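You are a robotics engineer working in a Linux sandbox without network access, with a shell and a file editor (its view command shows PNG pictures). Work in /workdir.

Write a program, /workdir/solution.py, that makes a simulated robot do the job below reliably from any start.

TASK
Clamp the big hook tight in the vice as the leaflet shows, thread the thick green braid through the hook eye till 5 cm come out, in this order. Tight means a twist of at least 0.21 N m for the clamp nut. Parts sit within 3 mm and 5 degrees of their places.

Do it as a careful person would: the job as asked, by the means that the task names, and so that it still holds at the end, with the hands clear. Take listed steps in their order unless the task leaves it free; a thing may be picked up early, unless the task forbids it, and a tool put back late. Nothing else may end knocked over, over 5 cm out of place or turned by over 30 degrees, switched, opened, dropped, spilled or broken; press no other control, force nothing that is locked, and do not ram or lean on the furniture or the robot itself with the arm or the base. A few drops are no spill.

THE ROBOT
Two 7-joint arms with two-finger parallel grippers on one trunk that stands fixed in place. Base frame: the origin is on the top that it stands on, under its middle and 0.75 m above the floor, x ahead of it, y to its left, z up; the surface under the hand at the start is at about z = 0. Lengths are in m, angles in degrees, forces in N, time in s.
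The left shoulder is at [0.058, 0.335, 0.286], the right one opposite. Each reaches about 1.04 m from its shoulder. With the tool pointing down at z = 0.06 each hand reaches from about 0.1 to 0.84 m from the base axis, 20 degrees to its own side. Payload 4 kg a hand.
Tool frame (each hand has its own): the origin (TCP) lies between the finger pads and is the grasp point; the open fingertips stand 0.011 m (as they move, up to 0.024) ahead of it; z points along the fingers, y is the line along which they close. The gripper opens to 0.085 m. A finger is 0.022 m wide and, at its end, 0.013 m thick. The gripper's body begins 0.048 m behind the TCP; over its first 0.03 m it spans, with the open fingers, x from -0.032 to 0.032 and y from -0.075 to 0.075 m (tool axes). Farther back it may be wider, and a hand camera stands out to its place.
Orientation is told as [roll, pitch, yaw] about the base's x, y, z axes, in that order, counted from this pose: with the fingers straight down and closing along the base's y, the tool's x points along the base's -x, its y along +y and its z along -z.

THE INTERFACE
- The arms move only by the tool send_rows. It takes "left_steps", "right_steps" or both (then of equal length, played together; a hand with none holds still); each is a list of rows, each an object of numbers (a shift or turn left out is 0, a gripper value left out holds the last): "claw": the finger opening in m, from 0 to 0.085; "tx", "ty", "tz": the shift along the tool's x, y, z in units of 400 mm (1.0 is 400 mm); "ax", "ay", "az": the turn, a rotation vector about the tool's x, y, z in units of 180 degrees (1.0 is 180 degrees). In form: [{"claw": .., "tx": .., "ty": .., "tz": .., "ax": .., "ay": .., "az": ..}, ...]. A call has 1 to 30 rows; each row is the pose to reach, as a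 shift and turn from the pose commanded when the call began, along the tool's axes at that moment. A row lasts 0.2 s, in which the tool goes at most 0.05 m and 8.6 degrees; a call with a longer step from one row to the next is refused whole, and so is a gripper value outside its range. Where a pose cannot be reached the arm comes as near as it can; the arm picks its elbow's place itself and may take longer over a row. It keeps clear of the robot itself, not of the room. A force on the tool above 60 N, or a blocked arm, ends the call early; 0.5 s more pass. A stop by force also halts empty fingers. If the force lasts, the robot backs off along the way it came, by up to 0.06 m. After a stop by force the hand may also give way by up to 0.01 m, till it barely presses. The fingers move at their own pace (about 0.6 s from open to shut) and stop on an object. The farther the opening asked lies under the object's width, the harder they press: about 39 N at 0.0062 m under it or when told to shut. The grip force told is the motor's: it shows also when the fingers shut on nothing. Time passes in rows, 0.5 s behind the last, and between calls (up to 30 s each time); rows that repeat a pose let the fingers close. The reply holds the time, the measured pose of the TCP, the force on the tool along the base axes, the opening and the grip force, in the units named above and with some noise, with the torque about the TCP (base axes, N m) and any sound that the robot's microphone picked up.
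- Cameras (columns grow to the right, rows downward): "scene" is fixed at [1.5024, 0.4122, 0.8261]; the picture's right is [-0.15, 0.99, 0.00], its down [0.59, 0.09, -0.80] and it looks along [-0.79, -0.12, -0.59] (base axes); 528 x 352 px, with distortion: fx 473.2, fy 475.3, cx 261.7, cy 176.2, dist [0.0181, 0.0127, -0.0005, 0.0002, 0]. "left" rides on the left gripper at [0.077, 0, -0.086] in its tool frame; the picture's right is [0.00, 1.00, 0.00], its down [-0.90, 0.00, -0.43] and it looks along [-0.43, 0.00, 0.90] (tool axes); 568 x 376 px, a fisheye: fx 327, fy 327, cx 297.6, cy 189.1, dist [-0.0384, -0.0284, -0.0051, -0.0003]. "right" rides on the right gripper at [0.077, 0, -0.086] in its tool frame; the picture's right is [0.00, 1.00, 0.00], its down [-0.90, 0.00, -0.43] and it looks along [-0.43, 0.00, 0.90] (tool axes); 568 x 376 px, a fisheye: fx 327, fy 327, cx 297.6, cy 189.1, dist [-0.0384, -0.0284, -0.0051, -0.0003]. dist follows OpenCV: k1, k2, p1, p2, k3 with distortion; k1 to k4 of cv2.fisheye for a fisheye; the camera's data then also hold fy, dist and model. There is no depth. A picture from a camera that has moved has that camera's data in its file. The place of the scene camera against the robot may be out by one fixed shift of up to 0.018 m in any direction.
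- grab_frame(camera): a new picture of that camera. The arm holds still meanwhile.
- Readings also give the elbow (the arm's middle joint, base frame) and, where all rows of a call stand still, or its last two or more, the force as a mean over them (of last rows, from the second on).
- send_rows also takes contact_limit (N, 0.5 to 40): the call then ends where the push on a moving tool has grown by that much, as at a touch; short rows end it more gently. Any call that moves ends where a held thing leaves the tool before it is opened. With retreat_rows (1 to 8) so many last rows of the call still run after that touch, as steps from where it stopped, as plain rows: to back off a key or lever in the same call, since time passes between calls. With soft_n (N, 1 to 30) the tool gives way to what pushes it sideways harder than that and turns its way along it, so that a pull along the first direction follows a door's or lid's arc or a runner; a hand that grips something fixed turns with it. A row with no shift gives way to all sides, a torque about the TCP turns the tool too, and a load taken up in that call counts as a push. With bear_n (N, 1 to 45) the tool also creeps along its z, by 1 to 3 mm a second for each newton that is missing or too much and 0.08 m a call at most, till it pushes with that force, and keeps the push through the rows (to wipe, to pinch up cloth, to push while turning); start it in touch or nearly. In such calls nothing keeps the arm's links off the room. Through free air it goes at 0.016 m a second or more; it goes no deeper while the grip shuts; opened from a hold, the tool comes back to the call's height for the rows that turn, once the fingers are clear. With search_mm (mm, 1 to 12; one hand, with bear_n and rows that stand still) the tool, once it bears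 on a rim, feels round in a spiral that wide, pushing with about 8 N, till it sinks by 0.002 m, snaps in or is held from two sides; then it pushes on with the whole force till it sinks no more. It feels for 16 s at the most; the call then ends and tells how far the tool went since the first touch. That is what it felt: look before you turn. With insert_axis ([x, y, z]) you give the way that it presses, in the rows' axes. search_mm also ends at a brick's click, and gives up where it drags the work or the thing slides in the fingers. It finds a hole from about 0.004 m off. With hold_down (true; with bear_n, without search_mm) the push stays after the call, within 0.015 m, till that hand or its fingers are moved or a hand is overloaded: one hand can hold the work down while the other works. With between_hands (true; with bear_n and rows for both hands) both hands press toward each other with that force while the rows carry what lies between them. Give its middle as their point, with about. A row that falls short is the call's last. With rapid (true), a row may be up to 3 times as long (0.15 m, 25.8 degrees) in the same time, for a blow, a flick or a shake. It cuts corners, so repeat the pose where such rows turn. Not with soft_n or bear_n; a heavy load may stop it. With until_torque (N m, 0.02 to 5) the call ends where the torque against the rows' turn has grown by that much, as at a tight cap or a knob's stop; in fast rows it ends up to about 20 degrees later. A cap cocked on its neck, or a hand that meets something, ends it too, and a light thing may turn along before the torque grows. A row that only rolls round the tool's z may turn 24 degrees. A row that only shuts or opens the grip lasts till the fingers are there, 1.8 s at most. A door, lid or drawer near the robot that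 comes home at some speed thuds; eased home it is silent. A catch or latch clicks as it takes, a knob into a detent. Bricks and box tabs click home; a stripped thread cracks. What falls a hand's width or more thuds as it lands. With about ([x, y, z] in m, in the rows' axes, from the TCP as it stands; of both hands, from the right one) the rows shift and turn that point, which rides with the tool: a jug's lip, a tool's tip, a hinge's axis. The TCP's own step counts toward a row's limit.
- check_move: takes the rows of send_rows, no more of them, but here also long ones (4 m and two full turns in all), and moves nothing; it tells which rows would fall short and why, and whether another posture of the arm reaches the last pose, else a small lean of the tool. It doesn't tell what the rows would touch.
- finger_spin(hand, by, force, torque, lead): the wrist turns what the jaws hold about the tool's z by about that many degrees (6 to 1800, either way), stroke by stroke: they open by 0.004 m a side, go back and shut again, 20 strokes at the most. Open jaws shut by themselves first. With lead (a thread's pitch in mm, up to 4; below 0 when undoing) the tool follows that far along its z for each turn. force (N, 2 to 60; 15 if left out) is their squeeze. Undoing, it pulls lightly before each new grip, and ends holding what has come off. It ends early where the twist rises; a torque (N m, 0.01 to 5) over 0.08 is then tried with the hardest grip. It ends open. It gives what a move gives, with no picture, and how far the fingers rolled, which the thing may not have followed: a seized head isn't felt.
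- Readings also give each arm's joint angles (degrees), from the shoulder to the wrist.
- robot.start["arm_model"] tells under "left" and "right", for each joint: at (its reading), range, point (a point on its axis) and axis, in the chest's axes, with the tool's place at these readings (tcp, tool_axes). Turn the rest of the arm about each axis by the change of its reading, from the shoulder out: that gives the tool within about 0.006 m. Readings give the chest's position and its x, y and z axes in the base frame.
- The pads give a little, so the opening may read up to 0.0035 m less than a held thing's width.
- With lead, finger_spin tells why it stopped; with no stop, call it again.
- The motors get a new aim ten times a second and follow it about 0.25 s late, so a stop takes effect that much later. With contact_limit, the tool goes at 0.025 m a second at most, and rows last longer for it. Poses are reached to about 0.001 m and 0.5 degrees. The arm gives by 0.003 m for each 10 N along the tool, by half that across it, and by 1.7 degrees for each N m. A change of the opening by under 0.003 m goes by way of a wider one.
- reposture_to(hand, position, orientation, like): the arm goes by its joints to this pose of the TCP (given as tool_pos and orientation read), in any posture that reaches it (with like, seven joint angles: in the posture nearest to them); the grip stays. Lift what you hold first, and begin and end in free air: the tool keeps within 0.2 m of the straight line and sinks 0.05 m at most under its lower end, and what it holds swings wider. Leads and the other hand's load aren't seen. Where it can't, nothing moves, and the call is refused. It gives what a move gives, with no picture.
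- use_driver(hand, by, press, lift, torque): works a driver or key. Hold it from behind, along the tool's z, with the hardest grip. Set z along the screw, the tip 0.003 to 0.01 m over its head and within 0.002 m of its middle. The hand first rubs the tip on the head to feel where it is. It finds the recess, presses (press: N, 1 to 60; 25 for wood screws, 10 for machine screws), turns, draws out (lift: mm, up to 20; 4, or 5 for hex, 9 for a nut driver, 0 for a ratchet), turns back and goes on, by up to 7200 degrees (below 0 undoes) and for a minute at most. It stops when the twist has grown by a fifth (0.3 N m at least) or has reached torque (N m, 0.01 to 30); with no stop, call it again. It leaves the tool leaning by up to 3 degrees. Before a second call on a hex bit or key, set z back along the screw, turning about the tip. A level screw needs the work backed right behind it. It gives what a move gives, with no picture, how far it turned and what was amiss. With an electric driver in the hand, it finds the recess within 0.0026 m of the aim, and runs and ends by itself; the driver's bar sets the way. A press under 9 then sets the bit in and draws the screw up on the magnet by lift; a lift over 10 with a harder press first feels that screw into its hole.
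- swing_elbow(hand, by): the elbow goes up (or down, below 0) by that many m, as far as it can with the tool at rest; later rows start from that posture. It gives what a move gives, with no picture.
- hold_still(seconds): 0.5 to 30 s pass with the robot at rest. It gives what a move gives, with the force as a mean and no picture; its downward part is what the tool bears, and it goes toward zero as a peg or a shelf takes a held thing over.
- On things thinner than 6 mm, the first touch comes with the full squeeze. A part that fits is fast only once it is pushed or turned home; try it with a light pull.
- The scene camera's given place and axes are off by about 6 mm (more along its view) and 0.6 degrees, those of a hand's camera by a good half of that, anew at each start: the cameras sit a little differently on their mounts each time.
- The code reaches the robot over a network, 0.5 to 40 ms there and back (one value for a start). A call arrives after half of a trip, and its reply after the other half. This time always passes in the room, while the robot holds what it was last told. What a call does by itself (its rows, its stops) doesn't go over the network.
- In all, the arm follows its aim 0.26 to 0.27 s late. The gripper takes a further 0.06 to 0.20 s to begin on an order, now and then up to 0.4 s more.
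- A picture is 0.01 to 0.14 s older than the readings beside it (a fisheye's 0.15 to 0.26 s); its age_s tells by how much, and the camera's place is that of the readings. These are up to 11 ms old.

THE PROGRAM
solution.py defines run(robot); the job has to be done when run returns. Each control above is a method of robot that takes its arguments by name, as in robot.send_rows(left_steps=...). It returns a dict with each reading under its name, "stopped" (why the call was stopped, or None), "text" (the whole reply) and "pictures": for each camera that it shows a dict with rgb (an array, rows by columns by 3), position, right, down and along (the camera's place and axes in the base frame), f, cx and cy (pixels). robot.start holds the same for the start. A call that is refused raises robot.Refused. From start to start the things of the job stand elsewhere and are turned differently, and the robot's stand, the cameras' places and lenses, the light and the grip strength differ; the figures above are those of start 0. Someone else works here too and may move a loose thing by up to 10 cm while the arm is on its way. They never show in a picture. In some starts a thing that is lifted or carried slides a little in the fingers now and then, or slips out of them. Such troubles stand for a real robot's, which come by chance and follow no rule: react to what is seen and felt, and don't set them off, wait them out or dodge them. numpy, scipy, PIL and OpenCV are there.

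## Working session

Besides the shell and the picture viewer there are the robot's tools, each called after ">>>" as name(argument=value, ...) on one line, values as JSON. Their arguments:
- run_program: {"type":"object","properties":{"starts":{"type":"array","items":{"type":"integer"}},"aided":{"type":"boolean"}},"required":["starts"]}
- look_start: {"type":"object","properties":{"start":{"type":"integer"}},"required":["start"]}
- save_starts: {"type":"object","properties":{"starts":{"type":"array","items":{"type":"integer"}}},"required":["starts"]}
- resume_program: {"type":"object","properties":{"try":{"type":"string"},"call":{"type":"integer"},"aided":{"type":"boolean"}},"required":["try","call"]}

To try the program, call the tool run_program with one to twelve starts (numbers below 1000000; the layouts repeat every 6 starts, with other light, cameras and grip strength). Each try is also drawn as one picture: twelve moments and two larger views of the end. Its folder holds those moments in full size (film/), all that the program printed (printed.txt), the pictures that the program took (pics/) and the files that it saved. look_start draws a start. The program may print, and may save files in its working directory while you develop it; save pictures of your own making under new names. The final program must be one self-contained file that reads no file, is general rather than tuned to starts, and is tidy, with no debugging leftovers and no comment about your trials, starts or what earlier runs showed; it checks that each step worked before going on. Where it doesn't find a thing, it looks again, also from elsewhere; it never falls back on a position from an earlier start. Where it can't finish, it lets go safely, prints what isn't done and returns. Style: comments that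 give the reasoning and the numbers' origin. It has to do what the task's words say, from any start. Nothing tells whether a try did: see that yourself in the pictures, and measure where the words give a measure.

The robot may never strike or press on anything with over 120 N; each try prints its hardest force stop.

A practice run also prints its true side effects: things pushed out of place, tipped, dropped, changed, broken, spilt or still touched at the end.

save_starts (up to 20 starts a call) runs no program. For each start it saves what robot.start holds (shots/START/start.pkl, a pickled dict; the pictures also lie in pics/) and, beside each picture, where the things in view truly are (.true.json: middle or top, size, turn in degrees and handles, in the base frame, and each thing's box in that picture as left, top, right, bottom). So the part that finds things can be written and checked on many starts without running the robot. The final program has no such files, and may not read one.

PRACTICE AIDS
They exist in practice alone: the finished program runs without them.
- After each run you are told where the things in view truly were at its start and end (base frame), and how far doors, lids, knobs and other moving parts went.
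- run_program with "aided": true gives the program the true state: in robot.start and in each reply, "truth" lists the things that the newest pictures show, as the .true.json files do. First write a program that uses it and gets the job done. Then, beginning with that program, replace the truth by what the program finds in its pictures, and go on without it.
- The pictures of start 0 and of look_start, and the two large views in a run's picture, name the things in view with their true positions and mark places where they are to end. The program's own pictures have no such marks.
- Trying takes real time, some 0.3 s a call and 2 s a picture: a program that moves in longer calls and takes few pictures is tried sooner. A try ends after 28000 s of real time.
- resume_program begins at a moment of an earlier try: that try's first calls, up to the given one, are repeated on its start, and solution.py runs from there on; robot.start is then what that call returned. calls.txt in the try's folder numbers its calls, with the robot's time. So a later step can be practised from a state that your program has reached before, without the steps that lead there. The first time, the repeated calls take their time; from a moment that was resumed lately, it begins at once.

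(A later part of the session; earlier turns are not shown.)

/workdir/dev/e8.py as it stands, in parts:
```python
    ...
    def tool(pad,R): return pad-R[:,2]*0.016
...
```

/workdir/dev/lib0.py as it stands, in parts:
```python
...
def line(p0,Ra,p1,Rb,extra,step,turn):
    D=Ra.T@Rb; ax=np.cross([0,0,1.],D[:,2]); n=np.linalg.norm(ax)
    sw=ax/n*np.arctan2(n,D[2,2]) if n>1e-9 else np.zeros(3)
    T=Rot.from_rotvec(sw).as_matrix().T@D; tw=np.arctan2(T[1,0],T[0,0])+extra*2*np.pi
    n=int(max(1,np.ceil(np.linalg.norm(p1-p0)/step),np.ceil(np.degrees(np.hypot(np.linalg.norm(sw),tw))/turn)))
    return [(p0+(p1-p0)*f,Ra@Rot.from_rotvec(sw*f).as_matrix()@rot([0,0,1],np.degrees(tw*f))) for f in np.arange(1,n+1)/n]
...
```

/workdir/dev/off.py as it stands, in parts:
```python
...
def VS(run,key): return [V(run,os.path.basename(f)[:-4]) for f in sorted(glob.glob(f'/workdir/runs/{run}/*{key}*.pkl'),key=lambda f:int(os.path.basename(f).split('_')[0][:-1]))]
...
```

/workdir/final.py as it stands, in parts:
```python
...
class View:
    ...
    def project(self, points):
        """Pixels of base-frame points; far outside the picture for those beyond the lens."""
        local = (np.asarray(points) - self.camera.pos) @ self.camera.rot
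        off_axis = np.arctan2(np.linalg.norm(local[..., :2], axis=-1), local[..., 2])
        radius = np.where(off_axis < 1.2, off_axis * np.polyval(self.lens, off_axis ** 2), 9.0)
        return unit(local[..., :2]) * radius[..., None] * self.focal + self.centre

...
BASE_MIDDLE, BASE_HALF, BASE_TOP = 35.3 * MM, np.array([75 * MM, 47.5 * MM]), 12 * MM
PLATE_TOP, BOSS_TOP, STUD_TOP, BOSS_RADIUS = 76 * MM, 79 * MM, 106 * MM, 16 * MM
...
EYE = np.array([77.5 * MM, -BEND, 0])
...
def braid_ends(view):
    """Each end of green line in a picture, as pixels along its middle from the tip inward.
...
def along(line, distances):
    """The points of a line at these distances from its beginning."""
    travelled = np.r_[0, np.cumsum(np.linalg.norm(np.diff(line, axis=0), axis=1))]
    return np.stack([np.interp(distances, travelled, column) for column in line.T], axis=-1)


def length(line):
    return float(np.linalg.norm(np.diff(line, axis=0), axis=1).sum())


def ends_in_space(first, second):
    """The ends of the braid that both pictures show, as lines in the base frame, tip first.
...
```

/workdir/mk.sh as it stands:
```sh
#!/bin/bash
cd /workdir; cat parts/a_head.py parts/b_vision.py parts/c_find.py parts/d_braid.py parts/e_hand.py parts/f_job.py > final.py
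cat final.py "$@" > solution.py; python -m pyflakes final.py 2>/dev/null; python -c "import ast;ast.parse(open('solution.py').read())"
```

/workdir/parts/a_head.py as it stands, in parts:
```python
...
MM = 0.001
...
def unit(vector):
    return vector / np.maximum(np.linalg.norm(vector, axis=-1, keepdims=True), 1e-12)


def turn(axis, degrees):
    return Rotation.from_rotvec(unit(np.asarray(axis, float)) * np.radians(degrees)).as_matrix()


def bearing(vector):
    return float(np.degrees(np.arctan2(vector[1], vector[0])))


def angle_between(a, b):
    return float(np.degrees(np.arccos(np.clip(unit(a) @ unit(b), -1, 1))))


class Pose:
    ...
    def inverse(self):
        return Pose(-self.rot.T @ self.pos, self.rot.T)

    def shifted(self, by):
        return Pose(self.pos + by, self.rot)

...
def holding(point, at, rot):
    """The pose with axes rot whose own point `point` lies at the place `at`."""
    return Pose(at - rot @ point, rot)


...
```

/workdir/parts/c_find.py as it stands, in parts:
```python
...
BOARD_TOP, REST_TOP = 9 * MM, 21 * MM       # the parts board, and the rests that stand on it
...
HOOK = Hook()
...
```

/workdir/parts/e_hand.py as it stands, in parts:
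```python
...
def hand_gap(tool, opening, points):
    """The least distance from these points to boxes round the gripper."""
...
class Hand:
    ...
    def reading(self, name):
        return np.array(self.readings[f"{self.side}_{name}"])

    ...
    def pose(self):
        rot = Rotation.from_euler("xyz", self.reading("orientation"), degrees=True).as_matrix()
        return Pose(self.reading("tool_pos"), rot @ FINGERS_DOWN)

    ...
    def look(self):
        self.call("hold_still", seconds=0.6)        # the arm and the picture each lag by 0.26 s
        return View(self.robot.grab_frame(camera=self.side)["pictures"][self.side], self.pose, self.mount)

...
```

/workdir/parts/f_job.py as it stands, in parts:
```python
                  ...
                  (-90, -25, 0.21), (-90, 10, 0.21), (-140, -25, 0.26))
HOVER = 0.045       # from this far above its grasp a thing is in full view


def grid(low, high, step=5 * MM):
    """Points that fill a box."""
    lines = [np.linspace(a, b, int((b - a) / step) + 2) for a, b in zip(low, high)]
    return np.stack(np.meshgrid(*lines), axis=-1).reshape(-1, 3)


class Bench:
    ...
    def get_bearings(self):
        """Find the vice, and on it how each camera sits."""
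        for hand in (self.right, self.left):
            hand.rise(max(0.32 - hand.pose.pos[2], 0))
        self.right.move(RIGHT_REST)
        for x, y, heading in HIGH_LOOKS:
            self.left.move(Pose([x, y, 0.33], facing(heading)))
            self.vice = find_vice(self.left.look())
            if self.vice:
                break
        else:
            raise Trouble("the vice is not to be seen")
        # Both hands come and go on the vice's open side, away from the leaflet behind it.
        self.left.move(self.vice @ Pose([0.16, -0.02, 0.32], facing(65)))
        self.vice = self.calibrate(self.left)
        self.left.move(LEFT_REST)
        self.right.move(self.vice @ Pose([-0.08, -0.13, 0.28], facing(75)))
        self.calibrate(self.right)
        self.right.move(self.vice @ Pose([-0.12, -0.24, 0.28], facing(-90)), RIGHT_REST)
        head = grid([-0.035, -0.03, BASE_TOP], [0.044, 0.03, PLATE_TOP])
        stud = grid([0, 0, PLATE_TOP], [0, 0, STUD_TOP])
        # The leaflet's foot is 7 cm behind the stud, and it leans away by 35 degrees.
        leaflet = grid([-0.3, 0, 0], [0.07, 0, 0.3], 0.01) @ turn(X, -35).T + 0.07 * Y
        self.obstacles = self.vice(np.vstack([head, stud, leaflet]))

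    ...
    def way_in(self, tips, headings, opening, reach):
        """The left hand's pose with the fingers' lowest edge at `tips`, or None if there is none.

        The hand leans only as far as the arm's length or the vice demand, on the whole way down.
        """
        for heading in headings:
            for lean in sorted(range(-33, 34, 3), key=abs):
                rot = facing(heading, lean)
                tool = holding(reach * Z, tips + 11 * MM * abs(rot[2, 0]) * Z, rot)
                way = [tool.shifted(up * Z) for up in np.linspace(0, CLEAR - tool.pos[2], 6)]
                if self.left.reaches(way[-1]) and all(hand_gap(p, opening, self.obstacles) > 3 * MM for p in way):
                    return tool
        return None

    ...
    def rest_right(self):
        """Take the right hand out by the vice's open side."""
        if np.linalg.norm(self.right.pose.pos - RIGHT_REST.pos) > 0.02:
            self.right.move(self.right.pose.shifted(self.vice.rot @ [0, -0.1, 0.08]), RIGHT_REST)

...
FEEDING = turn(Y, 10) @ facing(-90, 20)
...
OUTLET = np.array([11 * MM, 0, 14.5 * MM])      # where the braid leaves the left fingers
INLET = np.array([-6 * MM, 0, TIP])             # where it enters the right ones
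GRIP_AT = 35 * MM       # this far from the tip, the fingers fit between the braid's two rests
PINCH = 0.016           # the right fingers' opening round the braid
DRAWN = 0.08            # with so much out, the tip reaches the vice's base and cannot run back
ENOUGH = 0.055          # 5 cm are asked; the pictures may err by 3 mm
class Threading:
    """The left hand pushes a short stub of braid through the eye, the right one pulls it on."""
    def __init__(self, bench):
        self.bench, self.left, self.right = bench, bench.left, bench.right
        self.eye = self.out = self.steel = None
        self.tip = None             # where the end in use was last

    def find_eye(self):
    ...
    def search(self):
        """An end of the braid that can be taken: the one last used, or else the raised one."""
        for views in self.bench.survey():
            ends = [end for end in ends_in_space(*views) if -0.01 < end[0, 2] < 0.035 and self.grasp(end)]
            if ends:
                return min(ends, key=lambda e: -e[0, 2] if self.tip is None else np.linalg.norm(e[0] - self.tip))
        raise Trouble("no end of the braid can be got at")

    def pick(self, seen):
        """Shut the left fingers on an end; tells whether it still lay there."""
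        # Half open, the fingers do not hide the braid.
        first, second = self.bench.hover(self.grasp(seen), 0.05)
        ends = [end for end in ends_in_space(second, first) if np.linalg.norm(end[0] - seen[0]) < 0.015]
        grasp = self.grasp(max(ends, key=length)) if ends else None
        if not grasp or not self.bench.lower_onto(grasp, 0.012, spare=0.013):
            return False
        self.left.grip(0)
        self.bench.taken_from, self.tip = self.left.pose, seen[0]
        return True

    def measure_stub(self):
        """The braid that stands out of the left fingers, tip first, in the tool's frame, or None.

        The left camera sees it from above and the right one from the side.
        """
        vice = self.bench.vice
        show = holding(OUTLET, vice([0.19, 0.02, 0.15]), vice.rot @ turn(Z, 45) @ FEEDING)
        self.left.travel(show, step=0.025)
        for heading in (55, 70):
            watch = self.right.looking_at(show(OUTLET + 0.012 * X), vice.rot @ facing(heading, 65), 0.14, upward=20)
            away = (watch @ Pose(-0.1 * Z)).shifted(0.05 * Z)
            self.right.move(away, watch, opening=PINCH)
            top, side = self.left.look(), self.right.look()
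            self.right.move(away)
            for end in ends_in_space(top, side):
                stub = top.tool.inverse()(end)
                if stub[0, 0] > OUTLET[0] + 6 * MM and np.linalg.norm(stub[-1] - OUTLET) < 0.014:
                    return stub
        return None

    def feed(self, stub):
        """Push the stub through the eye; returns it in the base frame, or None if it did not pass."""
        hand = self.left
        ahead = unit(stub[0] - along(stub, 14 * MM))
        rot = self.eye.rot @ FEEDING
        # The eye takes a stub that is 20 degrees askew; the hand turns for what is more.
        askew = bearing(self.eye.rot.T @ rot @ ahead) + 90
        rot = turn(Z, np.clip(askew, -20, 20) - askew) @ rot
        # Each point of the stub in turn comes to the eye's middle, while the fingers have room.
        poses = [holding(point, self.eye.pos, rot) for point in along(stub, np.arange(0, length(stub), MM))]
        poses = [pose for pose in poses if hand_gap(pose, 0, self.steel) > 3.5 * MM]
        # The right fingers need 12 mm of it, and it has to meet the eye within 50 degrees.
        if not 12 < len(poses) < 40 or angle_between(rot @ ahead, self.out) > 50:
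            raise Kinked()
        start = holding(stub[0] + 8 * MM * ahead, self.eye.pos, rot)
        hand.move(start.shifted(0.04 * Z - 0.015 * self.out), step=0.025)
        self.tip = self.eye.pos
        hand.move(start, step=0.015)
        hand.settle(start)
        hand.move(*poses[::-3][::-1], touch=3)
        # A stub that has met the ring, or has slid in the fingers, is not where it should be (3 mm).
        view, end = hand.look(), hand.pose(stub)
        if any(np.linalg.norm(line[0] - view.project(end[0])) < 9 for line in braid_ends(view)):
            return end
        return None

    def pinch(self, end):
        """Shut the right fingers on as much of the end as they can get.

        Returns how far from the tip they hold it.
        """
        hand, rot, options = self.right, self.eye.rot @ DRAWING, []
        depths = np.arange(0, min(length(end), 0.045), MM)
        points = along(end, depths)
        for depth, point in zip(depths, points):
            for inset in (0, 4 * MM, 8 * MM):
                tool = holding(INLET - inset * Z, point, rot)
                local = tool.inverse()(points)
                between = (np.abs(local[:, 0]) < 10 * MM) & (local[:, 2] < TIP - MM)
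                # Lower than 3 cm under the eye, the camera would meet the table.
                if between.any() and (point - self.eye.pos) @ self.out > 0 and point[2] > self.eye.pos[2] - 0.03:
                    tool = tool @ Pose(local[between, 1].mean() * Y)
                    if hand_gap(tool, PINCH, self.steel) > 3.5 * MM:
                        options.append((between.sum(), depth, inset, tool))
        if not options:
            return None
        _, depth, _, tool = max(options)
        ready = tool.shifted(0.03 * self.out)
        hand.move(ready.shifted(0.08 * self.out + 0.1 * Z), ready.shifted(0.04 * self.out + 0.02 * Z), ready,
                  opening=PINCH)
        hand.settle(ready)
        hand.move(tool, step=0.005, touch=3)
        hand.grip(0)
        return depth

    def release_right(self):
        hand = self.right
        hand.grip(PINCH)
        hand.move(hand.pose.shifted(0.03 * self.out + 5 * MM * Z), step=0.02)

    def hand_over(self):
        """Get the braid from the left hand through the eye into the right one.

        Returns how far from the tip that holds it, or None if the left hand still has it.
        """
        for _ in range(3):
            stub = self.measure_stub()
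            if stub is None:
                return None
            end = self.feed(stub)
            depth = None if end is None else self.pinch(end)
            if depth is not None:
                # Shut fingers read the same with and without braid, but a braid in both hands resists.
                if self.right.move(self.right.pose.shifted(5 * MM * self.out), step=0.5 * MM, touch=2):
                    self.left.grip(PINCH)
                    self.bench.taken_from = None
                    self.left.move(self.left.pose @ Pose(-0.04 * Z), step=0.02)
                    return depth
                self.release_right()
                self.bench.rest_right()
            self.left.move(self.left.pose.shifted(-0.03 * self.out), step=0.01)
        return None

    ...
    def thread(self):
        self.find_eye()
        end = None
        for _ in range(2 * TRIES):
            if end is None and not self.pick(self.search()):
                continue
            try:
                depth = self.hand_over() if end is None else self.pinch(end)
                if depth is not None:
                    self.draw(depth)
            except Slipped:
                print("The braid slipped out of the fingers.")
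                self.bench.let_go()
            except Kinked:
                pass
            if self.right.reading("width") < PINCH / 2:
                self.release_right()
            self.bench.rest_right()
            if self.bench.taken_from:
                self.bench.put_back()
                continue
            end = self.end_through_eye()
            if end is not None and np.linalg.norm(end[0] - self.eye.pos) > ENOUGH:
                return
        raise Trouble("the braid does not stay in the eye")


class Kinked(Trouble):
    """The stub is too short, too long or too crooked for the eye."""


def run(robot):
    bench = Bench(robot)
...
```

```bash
    for name in ('fit_lying', 'fit_held', 'fit_seated'):
        def wrap(f, name):
            def w(self, views, guess):
                p, sh = f(self, views, guess); t = true_pose(self); d = guess.inverse() @ p
                log(' FIT', name, self.name, 'share %.2f' % sh, 'at', vf(p.pos), 'moved', d.pos * 1e3, 'tilt %.1f' % angle_between(p.rot[:, 2], Z), 'yaw %.1f' % p.yaw, *(('err', (p.pos - t[0].pos) * 1e3, 'true tilt', t[1]) if t else ()))
                return p, sh
            return w
        setattr(cls, name, wrap(getattr(cls, name), name))
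_fm = find_mount
def find_mount(views, told):
    m, n = _fm(views, told); log(' MOUNT', n, told.inverse()(m.pos) * 1e3); return m, n
def brief(r):
    if isinstance(r, Pose): return 'Pose%s yaw %.1f' % (r.pos * 1e3, r.yaw)
    if isinstance(r, np.ndarray) and r.ndim == 2:
        t = STATE['thr']; q = t.eye.inverse()(r) if t and t.eye and np.linalg.norm(r[0]) > 0.2 else r
        return 'line %s .. %s len %.1f' % (q[0] * 1e3, q[-1] * 1e3, length(r) * 1e3)
    if isinstance(r, tuple): return ''
    return str(r)[:60]
for cls in CLASSES:
    for name in [n for n in vars(cls) if n not in ('survey', 'look_round', 'way_in', 'grasp', 'hover') and callable(getattr(cls, n))]:
        def wrap(f, name):
            def w(self, *a, **k):
                if isinstance(self, Bench): STATE['bench'] = self
                if isinstance(self, Threading): STATE['thr'] = self
                try: r = f(self, *a, **k)
                except Exception as e: log('STEP', name, 'RAISED', repr(e)[:150]); raise
                if name != '__init__': log('STEP', name, getattr(a[0], 'name', '') if a else '', '->', brief(r), '#%d' % STATE['calls'])
                if name in ('get_bearings', 'mount'): save_state()
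                return r
            return w
        setattr(cls, name, wrap(getattr(cls, name), name))
def save_state():
    j = STATE['bench']
    pickle.dump({'mounts': [(h.mount.pos, h.mount.rot) for h in (j.left, j.right)], 'vice': j.vice and (j.vice.pos, j.vice.rot), 'model': {h.side: h.model for h in (j.left, j.right)}, 'obstacles': j.obstacles}, open('state.pkl', 'wb'))
_run = run
def run(robot):
    try: _run(robot)
    except Exception: traceback.print_exc(limit=-3); traceback.print_exc(file=LOG)
    save_state()
E
./mk.sh dev/hooks.py && cat > dev/t17.py <<'E'
exec(open('/workdir/dev/off.py').read())
for k in range(20,24):
    r=f'014_start{k}'
    top,side=VS(r,'measure_stub')
    for end in ends_in_space(top,side):
        s=top.tool.inverse()(end); print(r,'stub',s[0]*1e3,s[-1]*1e3,length(s)*1e3)
    a,b=VS(r,'pick_braid')
    for e in ends_in_space(b,a): print('   hover',e[0]*1e3,along(e,0.035)*1e3,length(e)*1e3)
p=Pose([0.001,0.002,0.02],FINGERS_DOWN.T@turn(Z,3)@turn(Y,4)); print(HOOK.in_fingers(Pose([0.06,0.02,0.016],turn(Y,180)@turn(Z,2))).rot, DISC.in_fingers(p).rot, np.linalg.det(DISC.in_fingers(p).rot))
t=Pose([0,0,0],facing(30)); print((t.inverse()@Pose([0,0,0],turn(Z,30))).rot)
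E
python dev/t17.py
```

```text
014_start20 stub [11.66 -0.2  14.82] [33.45 -3.12 25.88] 25.02498121181727
014_start20 stub [  10.9  -148.69  137.45] [ 24.85 -32.93  74.03] 194.57808100660694
014_start20 stub [33.48 -2.92 25.7 ] [11.47 -0.12 15.  ] 25.058133243349236
014_start20 stub [ -2.25  -8.3  117.19] [-25.93  -4.89 108.58] 26.652852799543428
014_start20 stub [ 8.14 -7.77 16.64] [ 31.44 -18.96  32.09] 30.52621490969496
   hover [747.14 492.92  19.63] [722.48 468.48  18.11] 70.01000394459207
014_start21 stub [  6.25 -11.26  19.47] [ 28.79 -35.81  33.48] 37.75714614711485
014_start21 stub [  -0.87 -123.6   138.23] [-43.35 -51.22 130.54] 97.82603425943175
014_start21 stub [34.32 -4.46 22.32] [11.71  0.23 16.23] 24.224900988216937
014_start21 stub [11.32  0.24 16.06] [34.43 -4.46 22.3 ] 24.722303041448118
   hover [735.88 464.51  22.33] [710.7  440.83  21.97] 64.26960926133418
014_start22 stub [  7.36 -11.22  16.06] [ 25.13 -47.83  41.88] 49.80124188841824
014_start22 stub [11.36  0.13 12.83] [32.1  -4.05 25.06] 24.754075069739446
014_start22 stub [32.26 -4.08 25.31] [11.2   0.16 13.25] 25.093201755210792
014_start22 stub [   6.52 -140.41  139.06] [-26.69 -63.94 131.94] 106.57550408552956
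   hover [747.37 475.28  23.65] [720.76 452.93  21.58] 56.88063592253314
014_start23 stub [11.44  0.26 13.  ] [33.4  -3.47 23.78] 25.040958285674098
014_start23 stub [  6.65 -11.77  16.15] [ 27.   -41.83  37.58] 42.5984886884219
014_start23 stub [33.48 -3.54 23.87] [11.26  0.28 13.45] 25.277054155612024
014_start23 stub [  17.84 -134.87  143.1 ] [-20.11 -64.21 135.04] 93.34892259536699
   hover [756.69 473.88  20.68] [731.48 450.48  20.52] 59.50335855851585
[[-1.  0.  0.]
 [-0.  1.  0.]
 [-0.  0. -1.]] [[ 1.   -0.   -0.07]
 [ 0.   -1.    0.  ]
 [-0.07 -0.   -1.  ]] 0.9999999999999999
[[ 1.  0.  0.]
 [-0. -1.  0.]
 [ 0.  0. -1.]]
```

```bash
cd /workdir && python - <<'E'
def sub(f,a,b):
    s=open(f).read(); assert s.count(a)==1,(f,a,s.count(a)); open(f,'w').write(s.replace(a,b))
f='/workdir/parts/f_job.py'
sub(f,'''        stud = grid([0, 0, PLATE_TOP], [0, 0, STUD_TOP])
''','')
sub(f,'np.vstack([head, stud, leaflet])','np.vstack([head, leaflet])')
sub(f,'''        for heading in headings:
            for lean in sorted(range(-33, 34, 3), key=abs):
''','''        for lean in sorted(range(33, -34, -3), key=abs):
            for heading in headings:
''')
sub(f,'''        if self.vice:
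            self.right.grip(max(self.right.reading("width"), 0.016))
            self.rest_right()
''','''        if self.vice:
            self.rest_right()
''')
sub(f,'''        """Take the right hand out by the vice's open side."""
''','''        """Let the right hand go, and take it out by the vice's open side."""
        if self.right.reading("width") < PINCH / 2:
            self.right.grip(PINCH)
            self.right.move(self.right.pose.shifted(self.vice.rot @ [0, -0.03, 0.005]), step=0.02)
''')
sub(f,'''    def release_right(self):
        hand = self.right
        hand.grip(PINCH)
        hand.move(hand.pose.shifted(0.03 * self.out + 5 * MM * Z), step=0.02)

''','')
sub(f,'''                self.release_right()
                self.bench.rest_right()
''','''                self.bench.rest_right()
''')
sub(f,'''            except Kinked:
                pass
            if self.right.reading("width") < PINCH / 2:
                self.release_right()
''','')
sub(f,'''class Kinked(Trouble):
    """The stub is too short, too long or too crooked for the eye."""


''','')
sub(f,'''PINCH = 0.016           # the right fingers' opening round the braid
''','')
sub(f,'''HOVER = 0.045       # from this far above its grasp a thing is in full view
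''','''HOVER = 0.045       # from this far above its grasp a thing is in full view
PINCH = 0.016       # the fingers' opening round the braid
''')
sub(f,'''                if stub[0, 0] > OUTLET[0] + 6 * MM and np.linalg.norm(stub[-1] - OUTLET) < 0.014:
''','''                # It begins between the pads, at whatever depth they hold it.
                if stub[0, 0] > OUTLET[0] + 6 * MM and np.all(np.abs(stub[-1] - OUTLET) < [0.007, 0.004, 0.014]):
''')
s=open(f).read()
i=s.index('    def feed(self, stub)'); j=s.index('    def pinch(')
s=s[:i]+'''    def way_through(self, stub):
        """The left hand's poses that bring one point of the stub after the other to the eye's middle.

        There are none for a stub that is too short, too long or too crooked.
        """
        ahead = unit(stub[0] - along(stub, 14 * MM))
        rot = self.eye.rot @ FEEDING
        # The eye takes a stub that is 20 degrees askew; the hand turns for what is more.
        askew = bearing(self.eye.rot.T @ rot @ ahead) + 90
        rot = turn(Z, np.clip(askew, -20, 20) - askew) @ rot
        poses = [holding(point, self.eye.pos, rot) for point in along(stub, np.arange(0, length(stub), MM))]
        poses = [pose for pose in poses if hand_gap(pose, 0, self.steel) > 3.5 * MM]
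        # The right fingers need 12 mm of it; a 10 mm eye of 3 mm wire is shut to it beyond 50 degrees.
        if not 12 < len(poses) < 40 or angle_between(rot @ ahead, self.out) > 50:
            return []
        return [holding(stub[0] + 8 * MM * ahead, self.eye.pos, rot)] + poses[::-3][::-1]

    def feed(self, stub, way):
        """Push the stub through the eye; tells whether it passed."""
        hand = self.left
        hand.move(way[0].shifted(0.04 * Z - 0.015 * self.out), step=0.025)
        hand.move(way[0], step=0.015)
        hand.settle(way[0])
        hand.move(*way[1:], touch=3)
        # A stub that has met the ring, or slid in the fingers, misses its place by 3 mm, or 9 pixels.
        view = hand.look()
        tip = view.project(way[-1](stub[0]))
        return any(np.linalg.norm(line[0] - tip) < 9 for line in braid_ends(view))

'''+s[j:]
open(f,'w').write(s)
sub(f,'''            if stub is None:
                return None
            end = self.feed(stub)
            depth = None if end is None else self.pinch(end)
''','''            way = [] if stub is None else self.way_through(stub)
            if not way:
                return None
            depth = self.pinch(self.left.pose(stub)) if self.feed(stub, way) else None
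''')
sub(f,'''        self.tip = None             # where the end in use was last
''','')
sub(f,'''        """An end of the braid that can be taken: the one last used, or else the raised one."""''','''        """An end of the braid that can be taken: a raised one first, else the one nearer the eye."""''')
sub(f,'''                return min(ends, key=lambda e: -e[0, 2] if self.tip is None else np.linalg.norm(e[0] - self.tip))''','''                return min(ends, key=lambda e: (e[0, 2] < REST_TOP - 5 * MM, np.linalg.norm(e[0] - self.eye.pos)))''')
sub(f,'''        self.bench.taken_from, self.tip = self.left.pose, seen[0]''','''        self.bench.taken_from = self.left.pose''')
E
./mk.sh dev/hooks.py; cat > dev/t18.py <<'E'
exec(open('/workdir/dev/off.py').read())
class H:
    def move(s,*g,**k): s.last=g[-1]
    def settle(s,g):pass
    def grip(s,o):pass
class B: pass
for k in range(20,24):
    r=f'014_start{k}'
    top,side=VS(r,'measure_stub'); b=B(); b.left=H(); b.right=H(); t=Threading(b); t.eye=top.eye; t.out=-t.eye.rot[:,1]; t.steel=t.eye(HOOK.body-EYE)
    for end in ends_in_space(top,side):
        stub=top.tool.inverse()(end)
        if stub[0, 0] > OUTLET[0] + 6 * MM and np.all(np.abs(stub[-1] - OUTLET) < [0.007, 0.004, 0.014]): break
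    way=t.way_through(stub); t0=time.time(); d=t.pinch(way[-1](stub))
    print(r,len(way),top.vice.inverse()(way[-1].pos)*1e3,'depth',d,top.vice.inverse()(b.right.last.pos)*1e3,time.time()-t0, 'tip local',b.right.last.inverse()(way[-1](stub[0]))*1e3)
for L in (20,30,45):
    s=np.arange(L,-1,-1.)*MM; a=np.minimum(s/0.015,1)*np.radians(70); 
    pts=np.cumsum(np.c_[0*a,-np.cos(a[::-1]),-np.sin(a[::-1])]*MM,0)[::-1]+[0,0,-0.004]
    d=t.pinch(t.eye(pts)); print(L,d,pts[0]*1e3,t.eye.inverse()(b.right.last(INLET))*1e3, hand_gap(b.right.last,PINCH,top.vice(np.vstack([grid([-0.04,-0.0475,0.012],[0.11,0.0475,0.012]),grid([-.1,-.3,0],[.2,0,0]),grid([-0.035, -0.03, BASE_TOP], [0.044, 0.03, PLATE_TOP])])))*1e3)
E
python dev/t18.py
```

```text
014_start20 8 [77.45  2.85 87.43] depth 0.008 [ 72.46 -49.54  81.31] 0.016759395599365234 tip local [ 0.17 -0.89 15.04]
014_start21 8 [77.04  1.3  87.33] depth 0.007 [ 73.56 -51.62  82.97] 0.019020795822143555 tip local [-1.32 -1.79 15.31]
014_start22 8 [76.87  2.35 85.74] depth 0.007 [ 72.63 -49.94  79.63] 0.016485929489135742 tip local [-0.19 -0.97 16.26]
014_start23 8 [76.84  2.48 85.79] depth 0.007 [ 72.46 -50.29  80.93] 0.01596522331237793 tip local [-0.59 -1.13 15.8 ]
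20 0.009000000000000001 [  0.   -13.91 -17.24] [  0.65  -6.99 -11.1 ] 7.339287804905093
30 0.019 [  0.   -17.33 -26.64] [ -0.16  -6.85 -11.4 ] 6.523479260229718
45 0.034 [  0.   -22.46 -40.73] [ -0.16  -6.85 -11.4 ] 6.523479260229707
```

>>> run_program(starts=[24,25,26,27,28,29], aided=true)

```text
start 24: the program ran to its end; ended at 535 s after 259 calls; force stops 0; side effects: none; picture: runs/015_start24/film.png
truly, at the start (base frame, m): big hook middle [0.658, 0.279, 0.023], turned 40.0 degrees; clamp disc middle [0.746, 0.354, 0.015], turned 40.0 degrees; clamp nut middle [0.8, 0.399, 0.019], turned 40.0 degrees; thick green braid middle [0.634, 0.391, 0.012]; hook eye top [0.705, 0.294, 0.023], turned 40.0 degrees; vice leaflet middle [0.24, 0.184, 0.133], turned 45.0 degrees; tying vice middle [0.495, 0.177, 0.053], turned 45.0 degrees; lid middle [0.279, 0.633, 0.059], turned 45.0 degrees; rubber stamp middle [0.431, 0.629, 0.039], turned 135.0 degrees; kitchen scale middle [0.417, 0.445, 0.009], turned 45.0 degrees; rig tub middle [0.279, 0.633, 0.03], turned 45.0 degrees; kitchen scale tare button middle [0.517, 0.423, 0.019], slid to -0.0 (shut 0.0, open 0.002); batch card middle [0.527, 0.647, 0.0], turned 45.0 degrees; ink pad middle [0.453, 0.742, 0.008], turned 45.0 degrees; batch card middle [0.601, 0.566, 0.0], turned 49.0 degrees; hook box lid middle [0.124, 0.51, 0.029], turned to -0.0 degrees (shut 0.0, open 160.0)
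truly, at the end (base frame, m): big hook middle [0.493, 0.175, 0.078], turned 45.0 degrees; clamp disc middle [0.469, 0.152, 0.086], turned 38.0 degrees; clamp nut middle [0.47, 0.152, 0.102], turned -20.0 degrees; thick green braid middle [0.566, 0.282, 0.023]; hook eye top [0.538, 0.193, 0.078], turned 45.0 degrees; tying vice middle [0.495, 0.177, 0.053], turned 45.0 degrees; vice parts board middle [0.68, 0.37, 0.011], turned 40.0 degrees; kitchen scale tare button middle [0.517, 0.423, 0.019], slid to -0.0 (shut 0.0, open 0.002); batch card middle [0.601, 0.566, 0.0], turned 49.0 degrees; kitchen scale middle [0.417, 0.445, 0.009], turned 45.0 degrees; vice leaflet middle [0.24, 0.184, 0.133], turned 45.0 degrees; rubber stamp middle [0.431, 0.629, 0.039], turned 135.0 degrees; batch card middle [0.527, 0.647, 0.0], turned 45.0 degrees
truly, parts that move: kitchen scale tare button slides from 0 (shut) to 2 (open) mm: -0 at the start, -0 to -0 on the way, -0 at the end; hook box lid turns from 0 (shut) to 160 (open) degrees: -0 at the start, -0 to -0 on the way, -0 at the end; ink pad lid turns from 0 (shut) to 180 (open) degrees: 180 at the start, 180 to 180 on the way, 180 at the end
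The hook is clamped tight and the braid hangs through its eye.

start 25: the program ran to its end; ended at 780 s after 435 calls; force stops 0; side effects: none; picture: runs/015_start25/film.png
truly, at the start (base frame, m): big hook middle [0.67, 0.288, 0.023], turned 44.0 degrees; clamp disc middle [0.752, 0.368, 0.015], turned 44.0 degrees; clamp nut middle [0.803, 0.417, 0.019], turned 44.0 degrees; thick green braid middle [0.637, 0.397, 0.012]; hook eye top [0.715, 0.305, 0.023], turned 44.0 degrees; kitchen scale tare button middle [0.517, 0.423, 0.019], slid to -0.0 (shut 0.0, open 0.002); kitchen scale middle [0.417, 0.445, 0.009], turned 45.0 degrees; vice leaflet middle [0.227, 0.182, 0.133], turned 38.0 degrees; rubber stamp middle [0.431, 0.629, 0.039], turned 135.0 degrees; tying vice middle [0.495, 0.177, 0.053], turned 45.0 degrees; lid middle [0.279, 0.633, 0.059], turned 45.0 degrees; batch card middle [0.601, 0.566, 0.0], turned 49.0 degrees; batch card middle [0.527, 0.647, 0.0], turned 45.0 degrees; rig tub middle [0.279, 0.633, 0.03], turned 45.0 degrees; vice parts board middle [0.685, 0.38, 0.011], turned 44.0 degrees; ink pad middle [0.453, 0.742, 0.008], turned 45.0 degrees
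truly, at the end (base frame, m): big hook middle [0.493, 0.174, 0.078], turned 44.0 degrees; clamp disc middle [0.47, 0.152, 0.086], turned 41.0 degrees; clamp nut middle [0.47, 0.152, 0.102], turned -13.0 degrees; thick green braid middle [0.615, 0.371, 0.009]; hook eye top [0.539, 0.192, 0.078], turned 44.0 degrees; tying vice middle [0.495, 0.177, 0.053], turned 45.0 degrees; kitchen scale tare button middle [0.515, 0.426, 0.019], slid to -0.0 (shut 0.0, open 0.002); vice parts board middle [0.685, 0.38, 0.011], turned 44.0 degrees; batch card middle [0.601, 0.566, 0.0], turned 49.0 degrees; kitchen scale middle [0.415, 0.447, 0.009], turned 45.0 degrees; rubber stamp middle [0.431, 0.629, 0.039], turned 135.0 degrees; batch card middle [0.527, 0.647, 0.0], turned 45.0 degrees
truly, parts that move: kitchen scale tare button slides from 0 (shut) to 2 (open) mm: -0 at the start, -0 to -0 on the way, -0 at the end; ink pad lid turns from 0 (shut) to 180 (open) degrees: 180 at the start, 180 to 180 on the way, 180 at the end
Not done: threading the braid (stopped in row 1 (left hand): the held thing left the tool; the commanded pose is now the measured one).

start 26: the program ran to its end; ended at 899 s after 536 calls; force stops 0; side effects: none; picture: runs/015_start26/film.png
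truly, at the start (base frame, m): big hook middle [0.674, 0.281, 0.023], turned 45.0 degrees; clamp disc middle [0.755, 0.362, 0.015], turned 45.0 degrees; clamp nut middle [0.805, 0.412, 0.019], turned 45.0 degrees; thick green braid middle [0.64, 0.39, 0.012]; hook eye top [0.719, 0.299, 0.023], turned 45.0 degrees; vice leaflet middle [0.241, 0.162, 0.133], turned 46.0 degrees; kitchen scale middle [0.417, 0.445, 0.009], turned 45.0 degrees; kitchen scale tare button middle [0.517, 0.423, 0.019], slid to -0.0 (shut 0.0, open 0.002); tying vice middle [0.495, 0.177, 0.053], turned 45.0 degrees; rubber stamp middle [0.431, 0.629, 0.039], turned 135.0 degrees; lid middle [0.279, 0.633, 0.059], turned 45.0 degrees; batch card middle [0.601, 0.566, 0.0], turned 49.0 degrees; batch card middle [0.527, 0.647, 0.0], turned 45.0 degrees; rig tub middle [0.279, 0.633, 0.03], turned 45.0 degrees; ink pad middle [0.453, 0.742, 0.008], turned 45.0 degrees; vice parts board middle [0.688, 0.373, 0.011], turned 45.0 degrees
truly, at the end (base frame, m): big hook middle [0.492, 0.175, 0.078], turned 45.0 degrees; clamp disc middle [0.47, 0.153, 0.086], turned 42.0 degrees; clamp nut middle [0.47, 0.152, 0.102], turned -14.0 degrees; thick green braid middle [0.644, 0.302, 0.014]; hook eye top [0.538, 0.193, 0.078], turned 45.0 degrees; tying vice middle [0.495, 0.177, 0.053], turned 45.0 degrees; kitchen scale tare button middle [0.517, 0.423, 0.019], slid to -0.0 (shut 0.0, open 0.002); vice parts board middle [0.688, 0.373, 0.011], turned 45.0 degrees; batch card middle [0.601, 0.566, 0.0], turned 49.0 degrees; kitchen scale middle [0.417, 0.445, 0.009], turned 45.0 degrees; rubber stamp middle [0.431, 0.629, 0.039], turned 135.0 degrees; batch card middle [0.527, 0.647, 0.0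], turned 45.0 degrees; vice leaflet middle [0.241, 0.162, 0.133], turned 46.0 degrees
truly, parts that move: kitchen scale tare button slides from 0 (shut) to 2 (open) mm: -0 at the start, -0 to -0 on the way, -0 at the end; ink pad lid turns from 0 (shut) to 180 (open) degrees: 180 at the start, 180 to 180 on the way, 180 at the end
Not done: threading the braid (the braid does not stay in the eye).

start 27: the program ran to its end; ended at 524 s after 257 calls; force stops 0; side effects: none; picture: runs/015_start27/film.png
truly, at the start (base frame, m): big hook middle [0.659, 0.254, 0.023], turned 44.0 degrees; clamp disc middle [0.742, 0.334, 0.015], turned 44.0 degrees; clamp nut middle [0.792, 0.383, 0.019], turned 44.0 degrees; thick green braid middle [0.627, 0.364, 0.012]; hook eye top [0.704, 0.272, 0.023], turned 44.0 degrees; kitchen scale tare button middle [0.517, 0.423, 0.019], slid to -0.0 (shut 0.0, open 0.002); kitchen scale middle [0.417, 0.445, 0.009], turned 45.0 degrees; rubber stamp middle [0.431, 0.629, 0.039], turned 135.0 degrees; vice leaflet middle [0.222, 0.18, 0.133], turned 40.0 degrees; batch card middle [0.601, 0.566, 0.0], turned 49.0 degrees; tying vice middle [0.495, 0.177, 0.053], turned 45.0 degrees; lid middle [0.279, 0.633, 0.059], turned 45.0 degrees; batch card middle [0.527, 0.647, 0.0], turned 45.0 degrees; vice parts board middle [0.675, 0.346, 0.011], turned 44.0 degrees; rig tub middle [0.279, 0.633, 0.03], turned 45.0 degrees; ink pad middle [0.453, 0.742, 0.008], turned 45.0 degrees
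truly, at the end (base frame, m): big hook middle [0.492, 0.174, 0.078], turned 45.0 degrees; clamp disc middle [0.471, 0.152, 0.086], turned 44.0 degrees; clamp nut middle [0.47, 0.152, 0.102], turned -13.0 degrees; thick green braid middle [0.562, 0.274, 0.024]; hook eye top [0.537, 0.192, 0.078], turned 45.0 degrees; tying vice middle [0.495, 0.177, 0.053], turned 45.0 degrees; vice parts board middle [0.675, 0.346, 0.011], turned 44.0 degrees; kitchen scale tare button middle [0.517, 0.423, 0.019], slid to -0.0 (shut 0.0, open 0.002); batch card middle [0.601, 0.566, 0.0], turned 49.0 degrees; kitchen scale middle [0.417, 0.445, 0.009], turned 45.0 degrees; vice leaflet middle [0.222, 0.18, 0.133], turned 40.0 degrees; rubber stamp middle [0.431, 0.629, 0.039], turned 135.0 degrees; batch card middle [0.527, 0.647, 0.0], turned 45.0 degrees
truly, parts that move: kitchen scale tare button slides from 0 (shut) to 2 (open) mm: -0 at the start, -0 to -0 on the way, -0 at the end; ink pad lid turns from 0 (shut) to 180 (open) degrees: 180 at the start, 180 to 180 on the way, 180 at the end
The hook is clamped tight and the braid hangs through its eye.

start 28: the program ran to its end; ended at 573 s after 299 calls; force stops 0; side effects: none; picture: runs/015_start28/film.png
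truly, at the start (base frame, m): big hook middle [0.657, 0.269, 0.023], turned 41.0 degrees; clamp disc middle [0.745, 0.344, 0.015], turned 41.0 degrees; clamp nut middle [0.798, 0.39, 0.019], turned 41.0 degrees; thick green braid middle [0.632, 0.38, 0.012]; hook eye top [0.704, 0.284, 0.023], turned 41.0 degrees; kitchen scale middle [0.417, 0.445, 0.009], turned 45.0 degrees; kitchen scale tare button middle [0.517, 0.423, 0.019], slid to -0.0 (shut 0.0, open 0.002); rubber stamp middle [0.431, 0.629, 0.039], turned 135.0 degrees; lid middle [0.279, 0.633, 0.059], turned 45.0 degrees; vice leaflet middle [0.246, 0.169, 0.133], turned 48.0 degrees; rig tub middle [0.279, 0.633, 0.03], turned 45.0 degrees; batch card middle [0.601, 0.566, 0.0], turned 49.0 degrees; batch card middle [0.527, 0.647, 0.0], turned 45.0 degrees; tying vice middle [0.495, 0.177, 0.053], turned 45.0 degrees; vice parts board middle [0.678, 0.36, 0.011], turned 41.0 degrees; ink pad middle [0.453, 0.742, 0.008], turned 45.0 degrees
truly, at the end (base frame, m): big hook middle [0.493, 0.174, 0.078], turned 45.0 degrees; clamp disc middle [0.471, 0.151, 0.086], turned 29.0 degrees; clamp nut middle [0.47, 0.152, 0.102], turned -9.0 degrees; thick green braid middle [0.566, 0.276, 0.023]; hook eye top [0.538, 0.192, 0.078], turned 45.0 degrees; tying vice middle [0.495, 0.177, 0.053], turned 45.0 degrees; vice parts board middle [0.678, 0.36, 0.011], turned 41.0 degrees; kitchen scale tare button middle [0.517, 0.423, 0.019], slid to -0.0 (shut 0.0, open 0.002); batch card middle [0.601, 0.566, 0.0], turned 49.0 degrees; kitchen scale middle [0.417, 0.445, 0.009], turned 45.0 degrees; vice leaflet middle [0.246, 0.169, 0.133], turned 48.0 degrees; rubber stamp middle [0.431, 0.629, 0.039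], turned 135.0 degrees; batch card middle [0.527, 0.647, 0.0], turned 45.0 degrees
truly, parts that move: kitchen scale tare button slides from 0 (shut) to 2 (open) mm: -0 at the start, -0 to -0 on the way, -0 at the end; ink pad lid turns from 0 (shut) to 180 (open) degrees: 180 at the start, 180 to 180 on the way, 180 at the end
The clamp disc slipped out of the fingers.
The hook is clamped tight and the braid hangs through its eye.

start 29: the program ran to its end; ended at 748 s after 418 calls; force stops 0; side effects: none; picture: runs/015_start29/film.png
truly, at the start (base frame, m): big hook middle [0.677, 0.264, 0.023], turned 43.0 degrees; clamp disc middle [0.761, 0.344, 0.015], turned 43.0 degrees; clamp nut middle [0.812, 0.392, 0.019], turned 43.0 degrees; thick green braid middle [0.646, 0.374, 0.012]; hook eye top [0.723, 0.281, 0.023], turned 43.0 degrees; vice leaflet middle [0.23, 0.176, 0.133], turned 48.0 degrees; tying vice middle [0.495, 0.177, 0.053], turned 45.0 degrees; lid middle [0.279, 0.633, 0.059], turned 45.0 degrees; rubber stamp middle [0.431, 0.629, 0.039], turned 135.0 degrees; kitchen scale middle [0.417, 0.445, 0.009], turned 45.0 degrees; rig tub middle [0.279, 0.633, 0.03], turned 45.0 degrees; kitchen scale tare button middle [0.517, 0.423, 0.019], slid to -0.0 (shut 0.0, open 0.002); batch card middle [0.527, 0.647, 0.0], turned 45.0 degrees; ink pad middle [0.453, 0.742, 0.008], turned 45.0 degrees; batch card middle [0.601, 0.566, 0.0], turned 49.0 degrees; ink pad lid middle [0.401, 0.794, 0.016], turned to 180.0 degrees (shut 0.0, open 180.0)
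truly, at the end (base frame, m): big hook middle [0.493, 0.175, 0.078], turned 45.0 degrees; clamp disc middle [0.47, 0.152, 0.086], turned 42.0 degrees; clamp nut middle [0.47, 0.152, 0.102], turned -30.0 degrees; thick green braid middle [0.609, 0.323, 0.011]; hook eye top [0.538, 0.193, 0.078], turned 45.0 degrees; tying vice middle [0.495, 0.177, 0.053], turned 45.0 degrees; kitchen scale tare button middle [0.517, 0.423, 0.019], slid to -0.0 (shut 0.0, open 0.002); vice parts board middle [0.694, 0.356, 0.011], turned 43.0 degrees; batch card middle [0.601, 0.566, 0.0], turned 49.0 degrees; kitchen scale middle [0.417, 0.445, 0.009], turned 45.0 degrees; rubber stamp middle [0.431, 0.629, 0.039], turned 135.0 degrees; batch card middle [0.527, 0.647, 0.0], turned 45.0 degrees
truly, parts that move: kitchen scale tare button slides from 0 (shut) to 2 (open) mm: -0 at the start, -0 to -0 on the way, -0 at the end; ink pad lid turns from 0 (shut) to 180 (open) degrees: 180 at the start, 180 to 180 on the way, 180 at the end; hook box lid turns from 0 (shut) to 160 (open) degrees: -0 at the start, -0 to -0 on the way, -0 at the end
Not done: threading the braid (the braid does not stay in the eye).
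```

```bash
cd /workdir && for k in 25 26 29; do echo == $k; sed -n '/STEP find_eye/,$p' runs/015_start$k/log.txt | grep -E "^STEP|left the tool|pic.*(measure|feed)" | grep -v -E "rest_right|lower_onto|let_go" | cut -c1-170 | head -42; done
```

```text
== 25
STEP find_eye  -> None #200
STEP search  -> line [358.5   69.63 -53.52] .. [148.1   50.35 -67.34] len 215.6 #206
STEP pick  -> True #219
 pic 50l_measure_stub #223 [[238, 107, -68], [91, 53, 36], [113, 40, 71]]
 pic 51r_measure_stub #225 [[238, 107, -68], [91, 53, 36], [113, 40, 71]]
 pic 52l_measure_stub #229 [[238, 107, -68], [91, 53, 35], [113, 40, 71]]
 pic 53r_measure_stub #231 [[238, 107, -68], [91, 53, 35], [113, 40, 71]]
STEP measure_stub  -> None #232
STEP hand_over  -> None #232
STEP put_back  -> None #237
STEP search  -> line [235.88 106.47 -67.94] .. [178.74  83.35 -81.24] len 75.6 #244
STEP pick  -> True #254
 pic 58l_measure_stub #258 [[96, 59, 42], [97, 56, 56], [294, -5, -68]]
 pic 59r_measure_stub #260 [[97, 58, 41], [97, 56, 56], [294, -5, -68]]
 pic 60l_measure_stub #264 [[97, 58, 41], [97, 56, 56], [294, -5, -68]]
 pic 61r_measure_stub #266 [[97, 58, 41], [97, 56, 56], [294, -5, -68]]
STEP measure_stub  -> None #267
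STEP hand_over  -> None #267
STEP put_back  -> None #272
STEP search  -> line [213.62 132.7  -71.55] .. [181.7  127.7  -82.54] len 51.6 #279
STEP pick  -> False #286
STEP search  -> line [236.54  96.3  -68.38] .. [208.15 131.43 -61.3 ] len 86.6 #293
STEP pick  -> True #306
 pic 70l_measure_stub #310 [[191, 144, -77], [163, 89, -68], [294, -5, -68]]
 pic 71r_measure_stub #312 [[191, 144, -77], [163, 89, -68], [294, -5, -68]]
 pic 72l_measure_stub #316 [[191, 144, -77], [163, 89, -68], [294, -5, -68]]
 pic 73r_measure_stub #318 [[191, 144, -77], [163, 89, -68], [294, -5, -68]]
STEP measure_stub  -> None #319
STEP hand_over  -> None #319
STEP put_back  -> None #324
STEP search  -> line [266.41 115.06 -71.74] .. [210.19 124.92 -56.14] len 91.4 #331
STEP pick  -> True #344
 pic 78l_measure_stub #348 [[98, 58, 43], [98, 52, 59], [294, -5, -68]]
 pic 79r_measure_stub #350 [[98, 58, 43], [98, 52, 59], [294, -5, -68]]
 pic 80l_measure_stub #354 [[98, 58, 43], [98, 52, 59], [294, -5, -68]]
 pic 81r_measure_stub #356 [[98, 58, 43], [98, 52, 59], [294, -5, -68]]
STEP measure_stub  -> None #357
STEP hand_over  -> None #357
STEP put_back  -> None #362
STEP search  -> line [274.23  89.88 -68.84] .. [256.7   45.   -71.56] len 221.2 #369
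STEP pick  -> True #382
 pic 86l_measure_stub #386 [[121, 149, -77], [99, 109, -68], [296, -6, -68]]
== 26
STEP find_eye  -> None #200
STEP search  -> line [359.09  63.93 -56.64] .. [149.56  38.77 -66.84] len 215.0 #206
STEP pick  -> True #219
 pic 50l_measure_stub #223 [[234, 99, -68], [91, 53, 54], [111, 43, 70]]
 pic 51r_measure_stub #225 [[234, 99, -68], [92, 53, 57], [111, 43, 70]]
STEP measure_stub  -> line [ 22.46 -19.04  22.93] .. [11.48 -0.76 13.84] len 24.1 #226
STEP way_through  -> [<<run_path>.Pose object at 0x7f9e258c2990>, <<run_path>.Pos #226
 pic 52l_feed #233 [[228, 101, -68], [-9, 44, -49], [3, -9, -7]]
STEP feed  -> True #233
STEP pinch  -> None #233
 pic 53l_measure_stub #238 [[219, 100, -68], [71, 53, -66], [68, 43, -49]]
 pic 54r_measure_stub #240 [[219, 100, -68], [71, 53, -66], [68, 43, -49]]
STEP measure_stub  -> line [ 22.85 -18.9   23.2 ] .. [11.67 -1.49 14.09] len 23.3 #241
STEP way_through  -> [<<run_path>.Pose object at 0x7f9e258c1f10>, <<run_path>.Pos #241
 pic 55l_feed #249 [[219, 100, -68], [-12, 43, -49], [4, -9, -7]]
STEP feed  -> True #249
STEP pinch  -> None #249
 pic 56l_measure_stub #254 [[219, 100, -68], [70, 50, -65], [68, 42, -50]]
 pic 57r_measure_stub #256 [[219, 100, -68], [70, 50, -65], [68, 42, -50]]
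STEP measure_stub  -> line [ 22.65 -19.01  23.7 ] .. [11.56 -0.85 14.08] len 23.9 #257
STEP way_through  -> [] #257
STEP hand_over  -> None #257
STEP put_back  -> None #262
STEP search  -> line [218.18  98.58 -67.82] .. [179.75  64.12 -68.54] len 107.9 #269
STEP pick  -> True #282
 pic 62l_measure_stub #286 [[327, 136, -77], [156, 78, -68], [163, 63, -68]]
 pic 63r_measure_stub #288 [[327, 136, -77], [156, 78, -68], [163, 63, -68]]
 pic 64l_measure_stub #292 [[327, 136, -77], [156, 78, -68], [163, 63, -68]]
 pic 65r_measure_stub #294 [[327, 136, -77], [156, 78, -68], [163, 63, -68]]
STEP measure_stub  -> None #295
STEP hand_over  -> None #295
STEP put_back  -> None #300
STEP search  -> line [218.07 104.98 -68.5 ] .. [269.99  60.7  -67.18] len 205.5 #307
STEP pick  -> True #320
 pic 70l_measure_stub #324 [[296, 160, -77], [96, 55, 47], [132, 22, 68]]
 pic 71r_measure_stub #326 [[296, 160, -77], [96, 55, 47], [132, 22, 69]]
STEP measure_stub  -> line [35.34 -0.33 24.03] .. [10.2   0.36 23.71] len 25.4 #327
STEP way_through  -> [<<run_path>.Pose object at 0x7f9e258c10d0>, <<run_path>.Pos #327
 pic 72l_feed #335 [[296, 160, -77], [52, 43, -77], [62, 23, -76]]
STEP feed  -> False #335
 pic 73l_measure_stub #340 [[296, 160, -77], [52, 43, -77], [62, 23, -76]]
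 pic 74r_measure_stub #342 [[296, 160, -77], [52, 43, -77], [62, 23, -76]]
== 29
STEP find_eye  -> None #200
STEP search  -> line [349.77  44.61 -55.02] .. [144.96  25.11 -67.93] len 209.7 #206
STEP pick  -> True #219
 pic 50l_measure_stub #223 [[228, 83, -68], [91, 50, 56], [106, 17, 64]]
 pic 51r_measure_stub #225 [[228, 83, -68], [91, 50, 56], [112, 19, 61]]
 pic 52l_measure_stub #229 [[228, 83, -68], [91, 50, 56], [108, 17, 65]]
 pic 53r_measure_stub #231 [[228, 83, -68], [91, 50, 56], [109, 17, 64]]
STEP measure_stub  -> line [19.69 18.25 27.57] .. [10.13  0.32 16.39] len 23.7 #232
STEP way_through  -> [] #232
STEP hand_over  -> None #232
STEP put_back  -> None #237
STEP search  -> line [226.53  82.52 -68.07] .. [254.43  38.36 -68.04] len 195.8 #244
STEP pick  -> True #257
 pic 58l_measure_stub #261 [[98, 52, 50], [98, 50, 55], [323, 13, -68]]
 pic 59r_measure_stub #263 [[98, 52, 50], [98, 50, 55], [323, 13, -68]]
STEP measure_stub  -> line [35.2  -3.95 22.87] .. [ 9.99  0.11 23.88] len 25.7 #264
STEP way_through  -> [<<run_path>.Pose object at 0x7f51ab190890>, <<run_path>.Pos #264
 pic 60l_feed #272 [[25, 73, -61], [24, 31, -63], [294, 17, -65]]
STEP feed  -> False #272
 pic 61l_measure_stub #277 [[25, 73, -61], [24, 31, -63], [294, 17, -65]]
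 pic 62r_measure_stub #279 [[25, 73, -61], [24, 31, -63], [294, 17, -65]]
 pic 63l_measure_stub #283 [[25, 73, -61], [24, 31, -63], [294, 17, -65]]
 pic 64r_measure_stub #285 [[25, 73, -61], [24, 31, -63], [294, 17, -65]]
STEP measure_stub  -> None #286
STEP hand_over  -> None #286
STEP put_back  -> None #291
STEP search  -> line [291.48  42.6  -63.85] .. [126.77  49.61 -66.26] len 199.5 #298
STEP pick  -> False #305
STEP search  -> line [282.18  13.78 -57.13] .. [101.28  51.25 -68.39] len 189.8 #319
STEP pick  -> False #325
STEP search  -> line [292.94  42.92 -66.31] .. [128.79  49.71 -68.87] len 199.0 #332
STEP pick  -> False #339
STEP search  -> line [ 40.91  42.42 -58.2 ] .. [ 60.11  58.66 -60.26] len 53.7 #353
STEP pick  -> False #360
STEP search  -> line [292.87  41.99 -65.12] .. [127.67  49.65 -67.39] len 198.8 #366
STEP pick  -> False #373
STEP search  -> line [293.94  42.58 -67.31] .. [127.95  49.68 -68.49] len 199.7 #380
STEP pick  -> False #387
STEP search  -> line [292.21  42.62 -65.15] .. [127.98  49.61 -67.94] len 198.7 #394
STEP pick  -> False #401
STEP search  -> line [294.49  42.53 -68.68] .. [126.95  49.87 -68.77] len 201.5 #408
STEP pick  -> False #415
```

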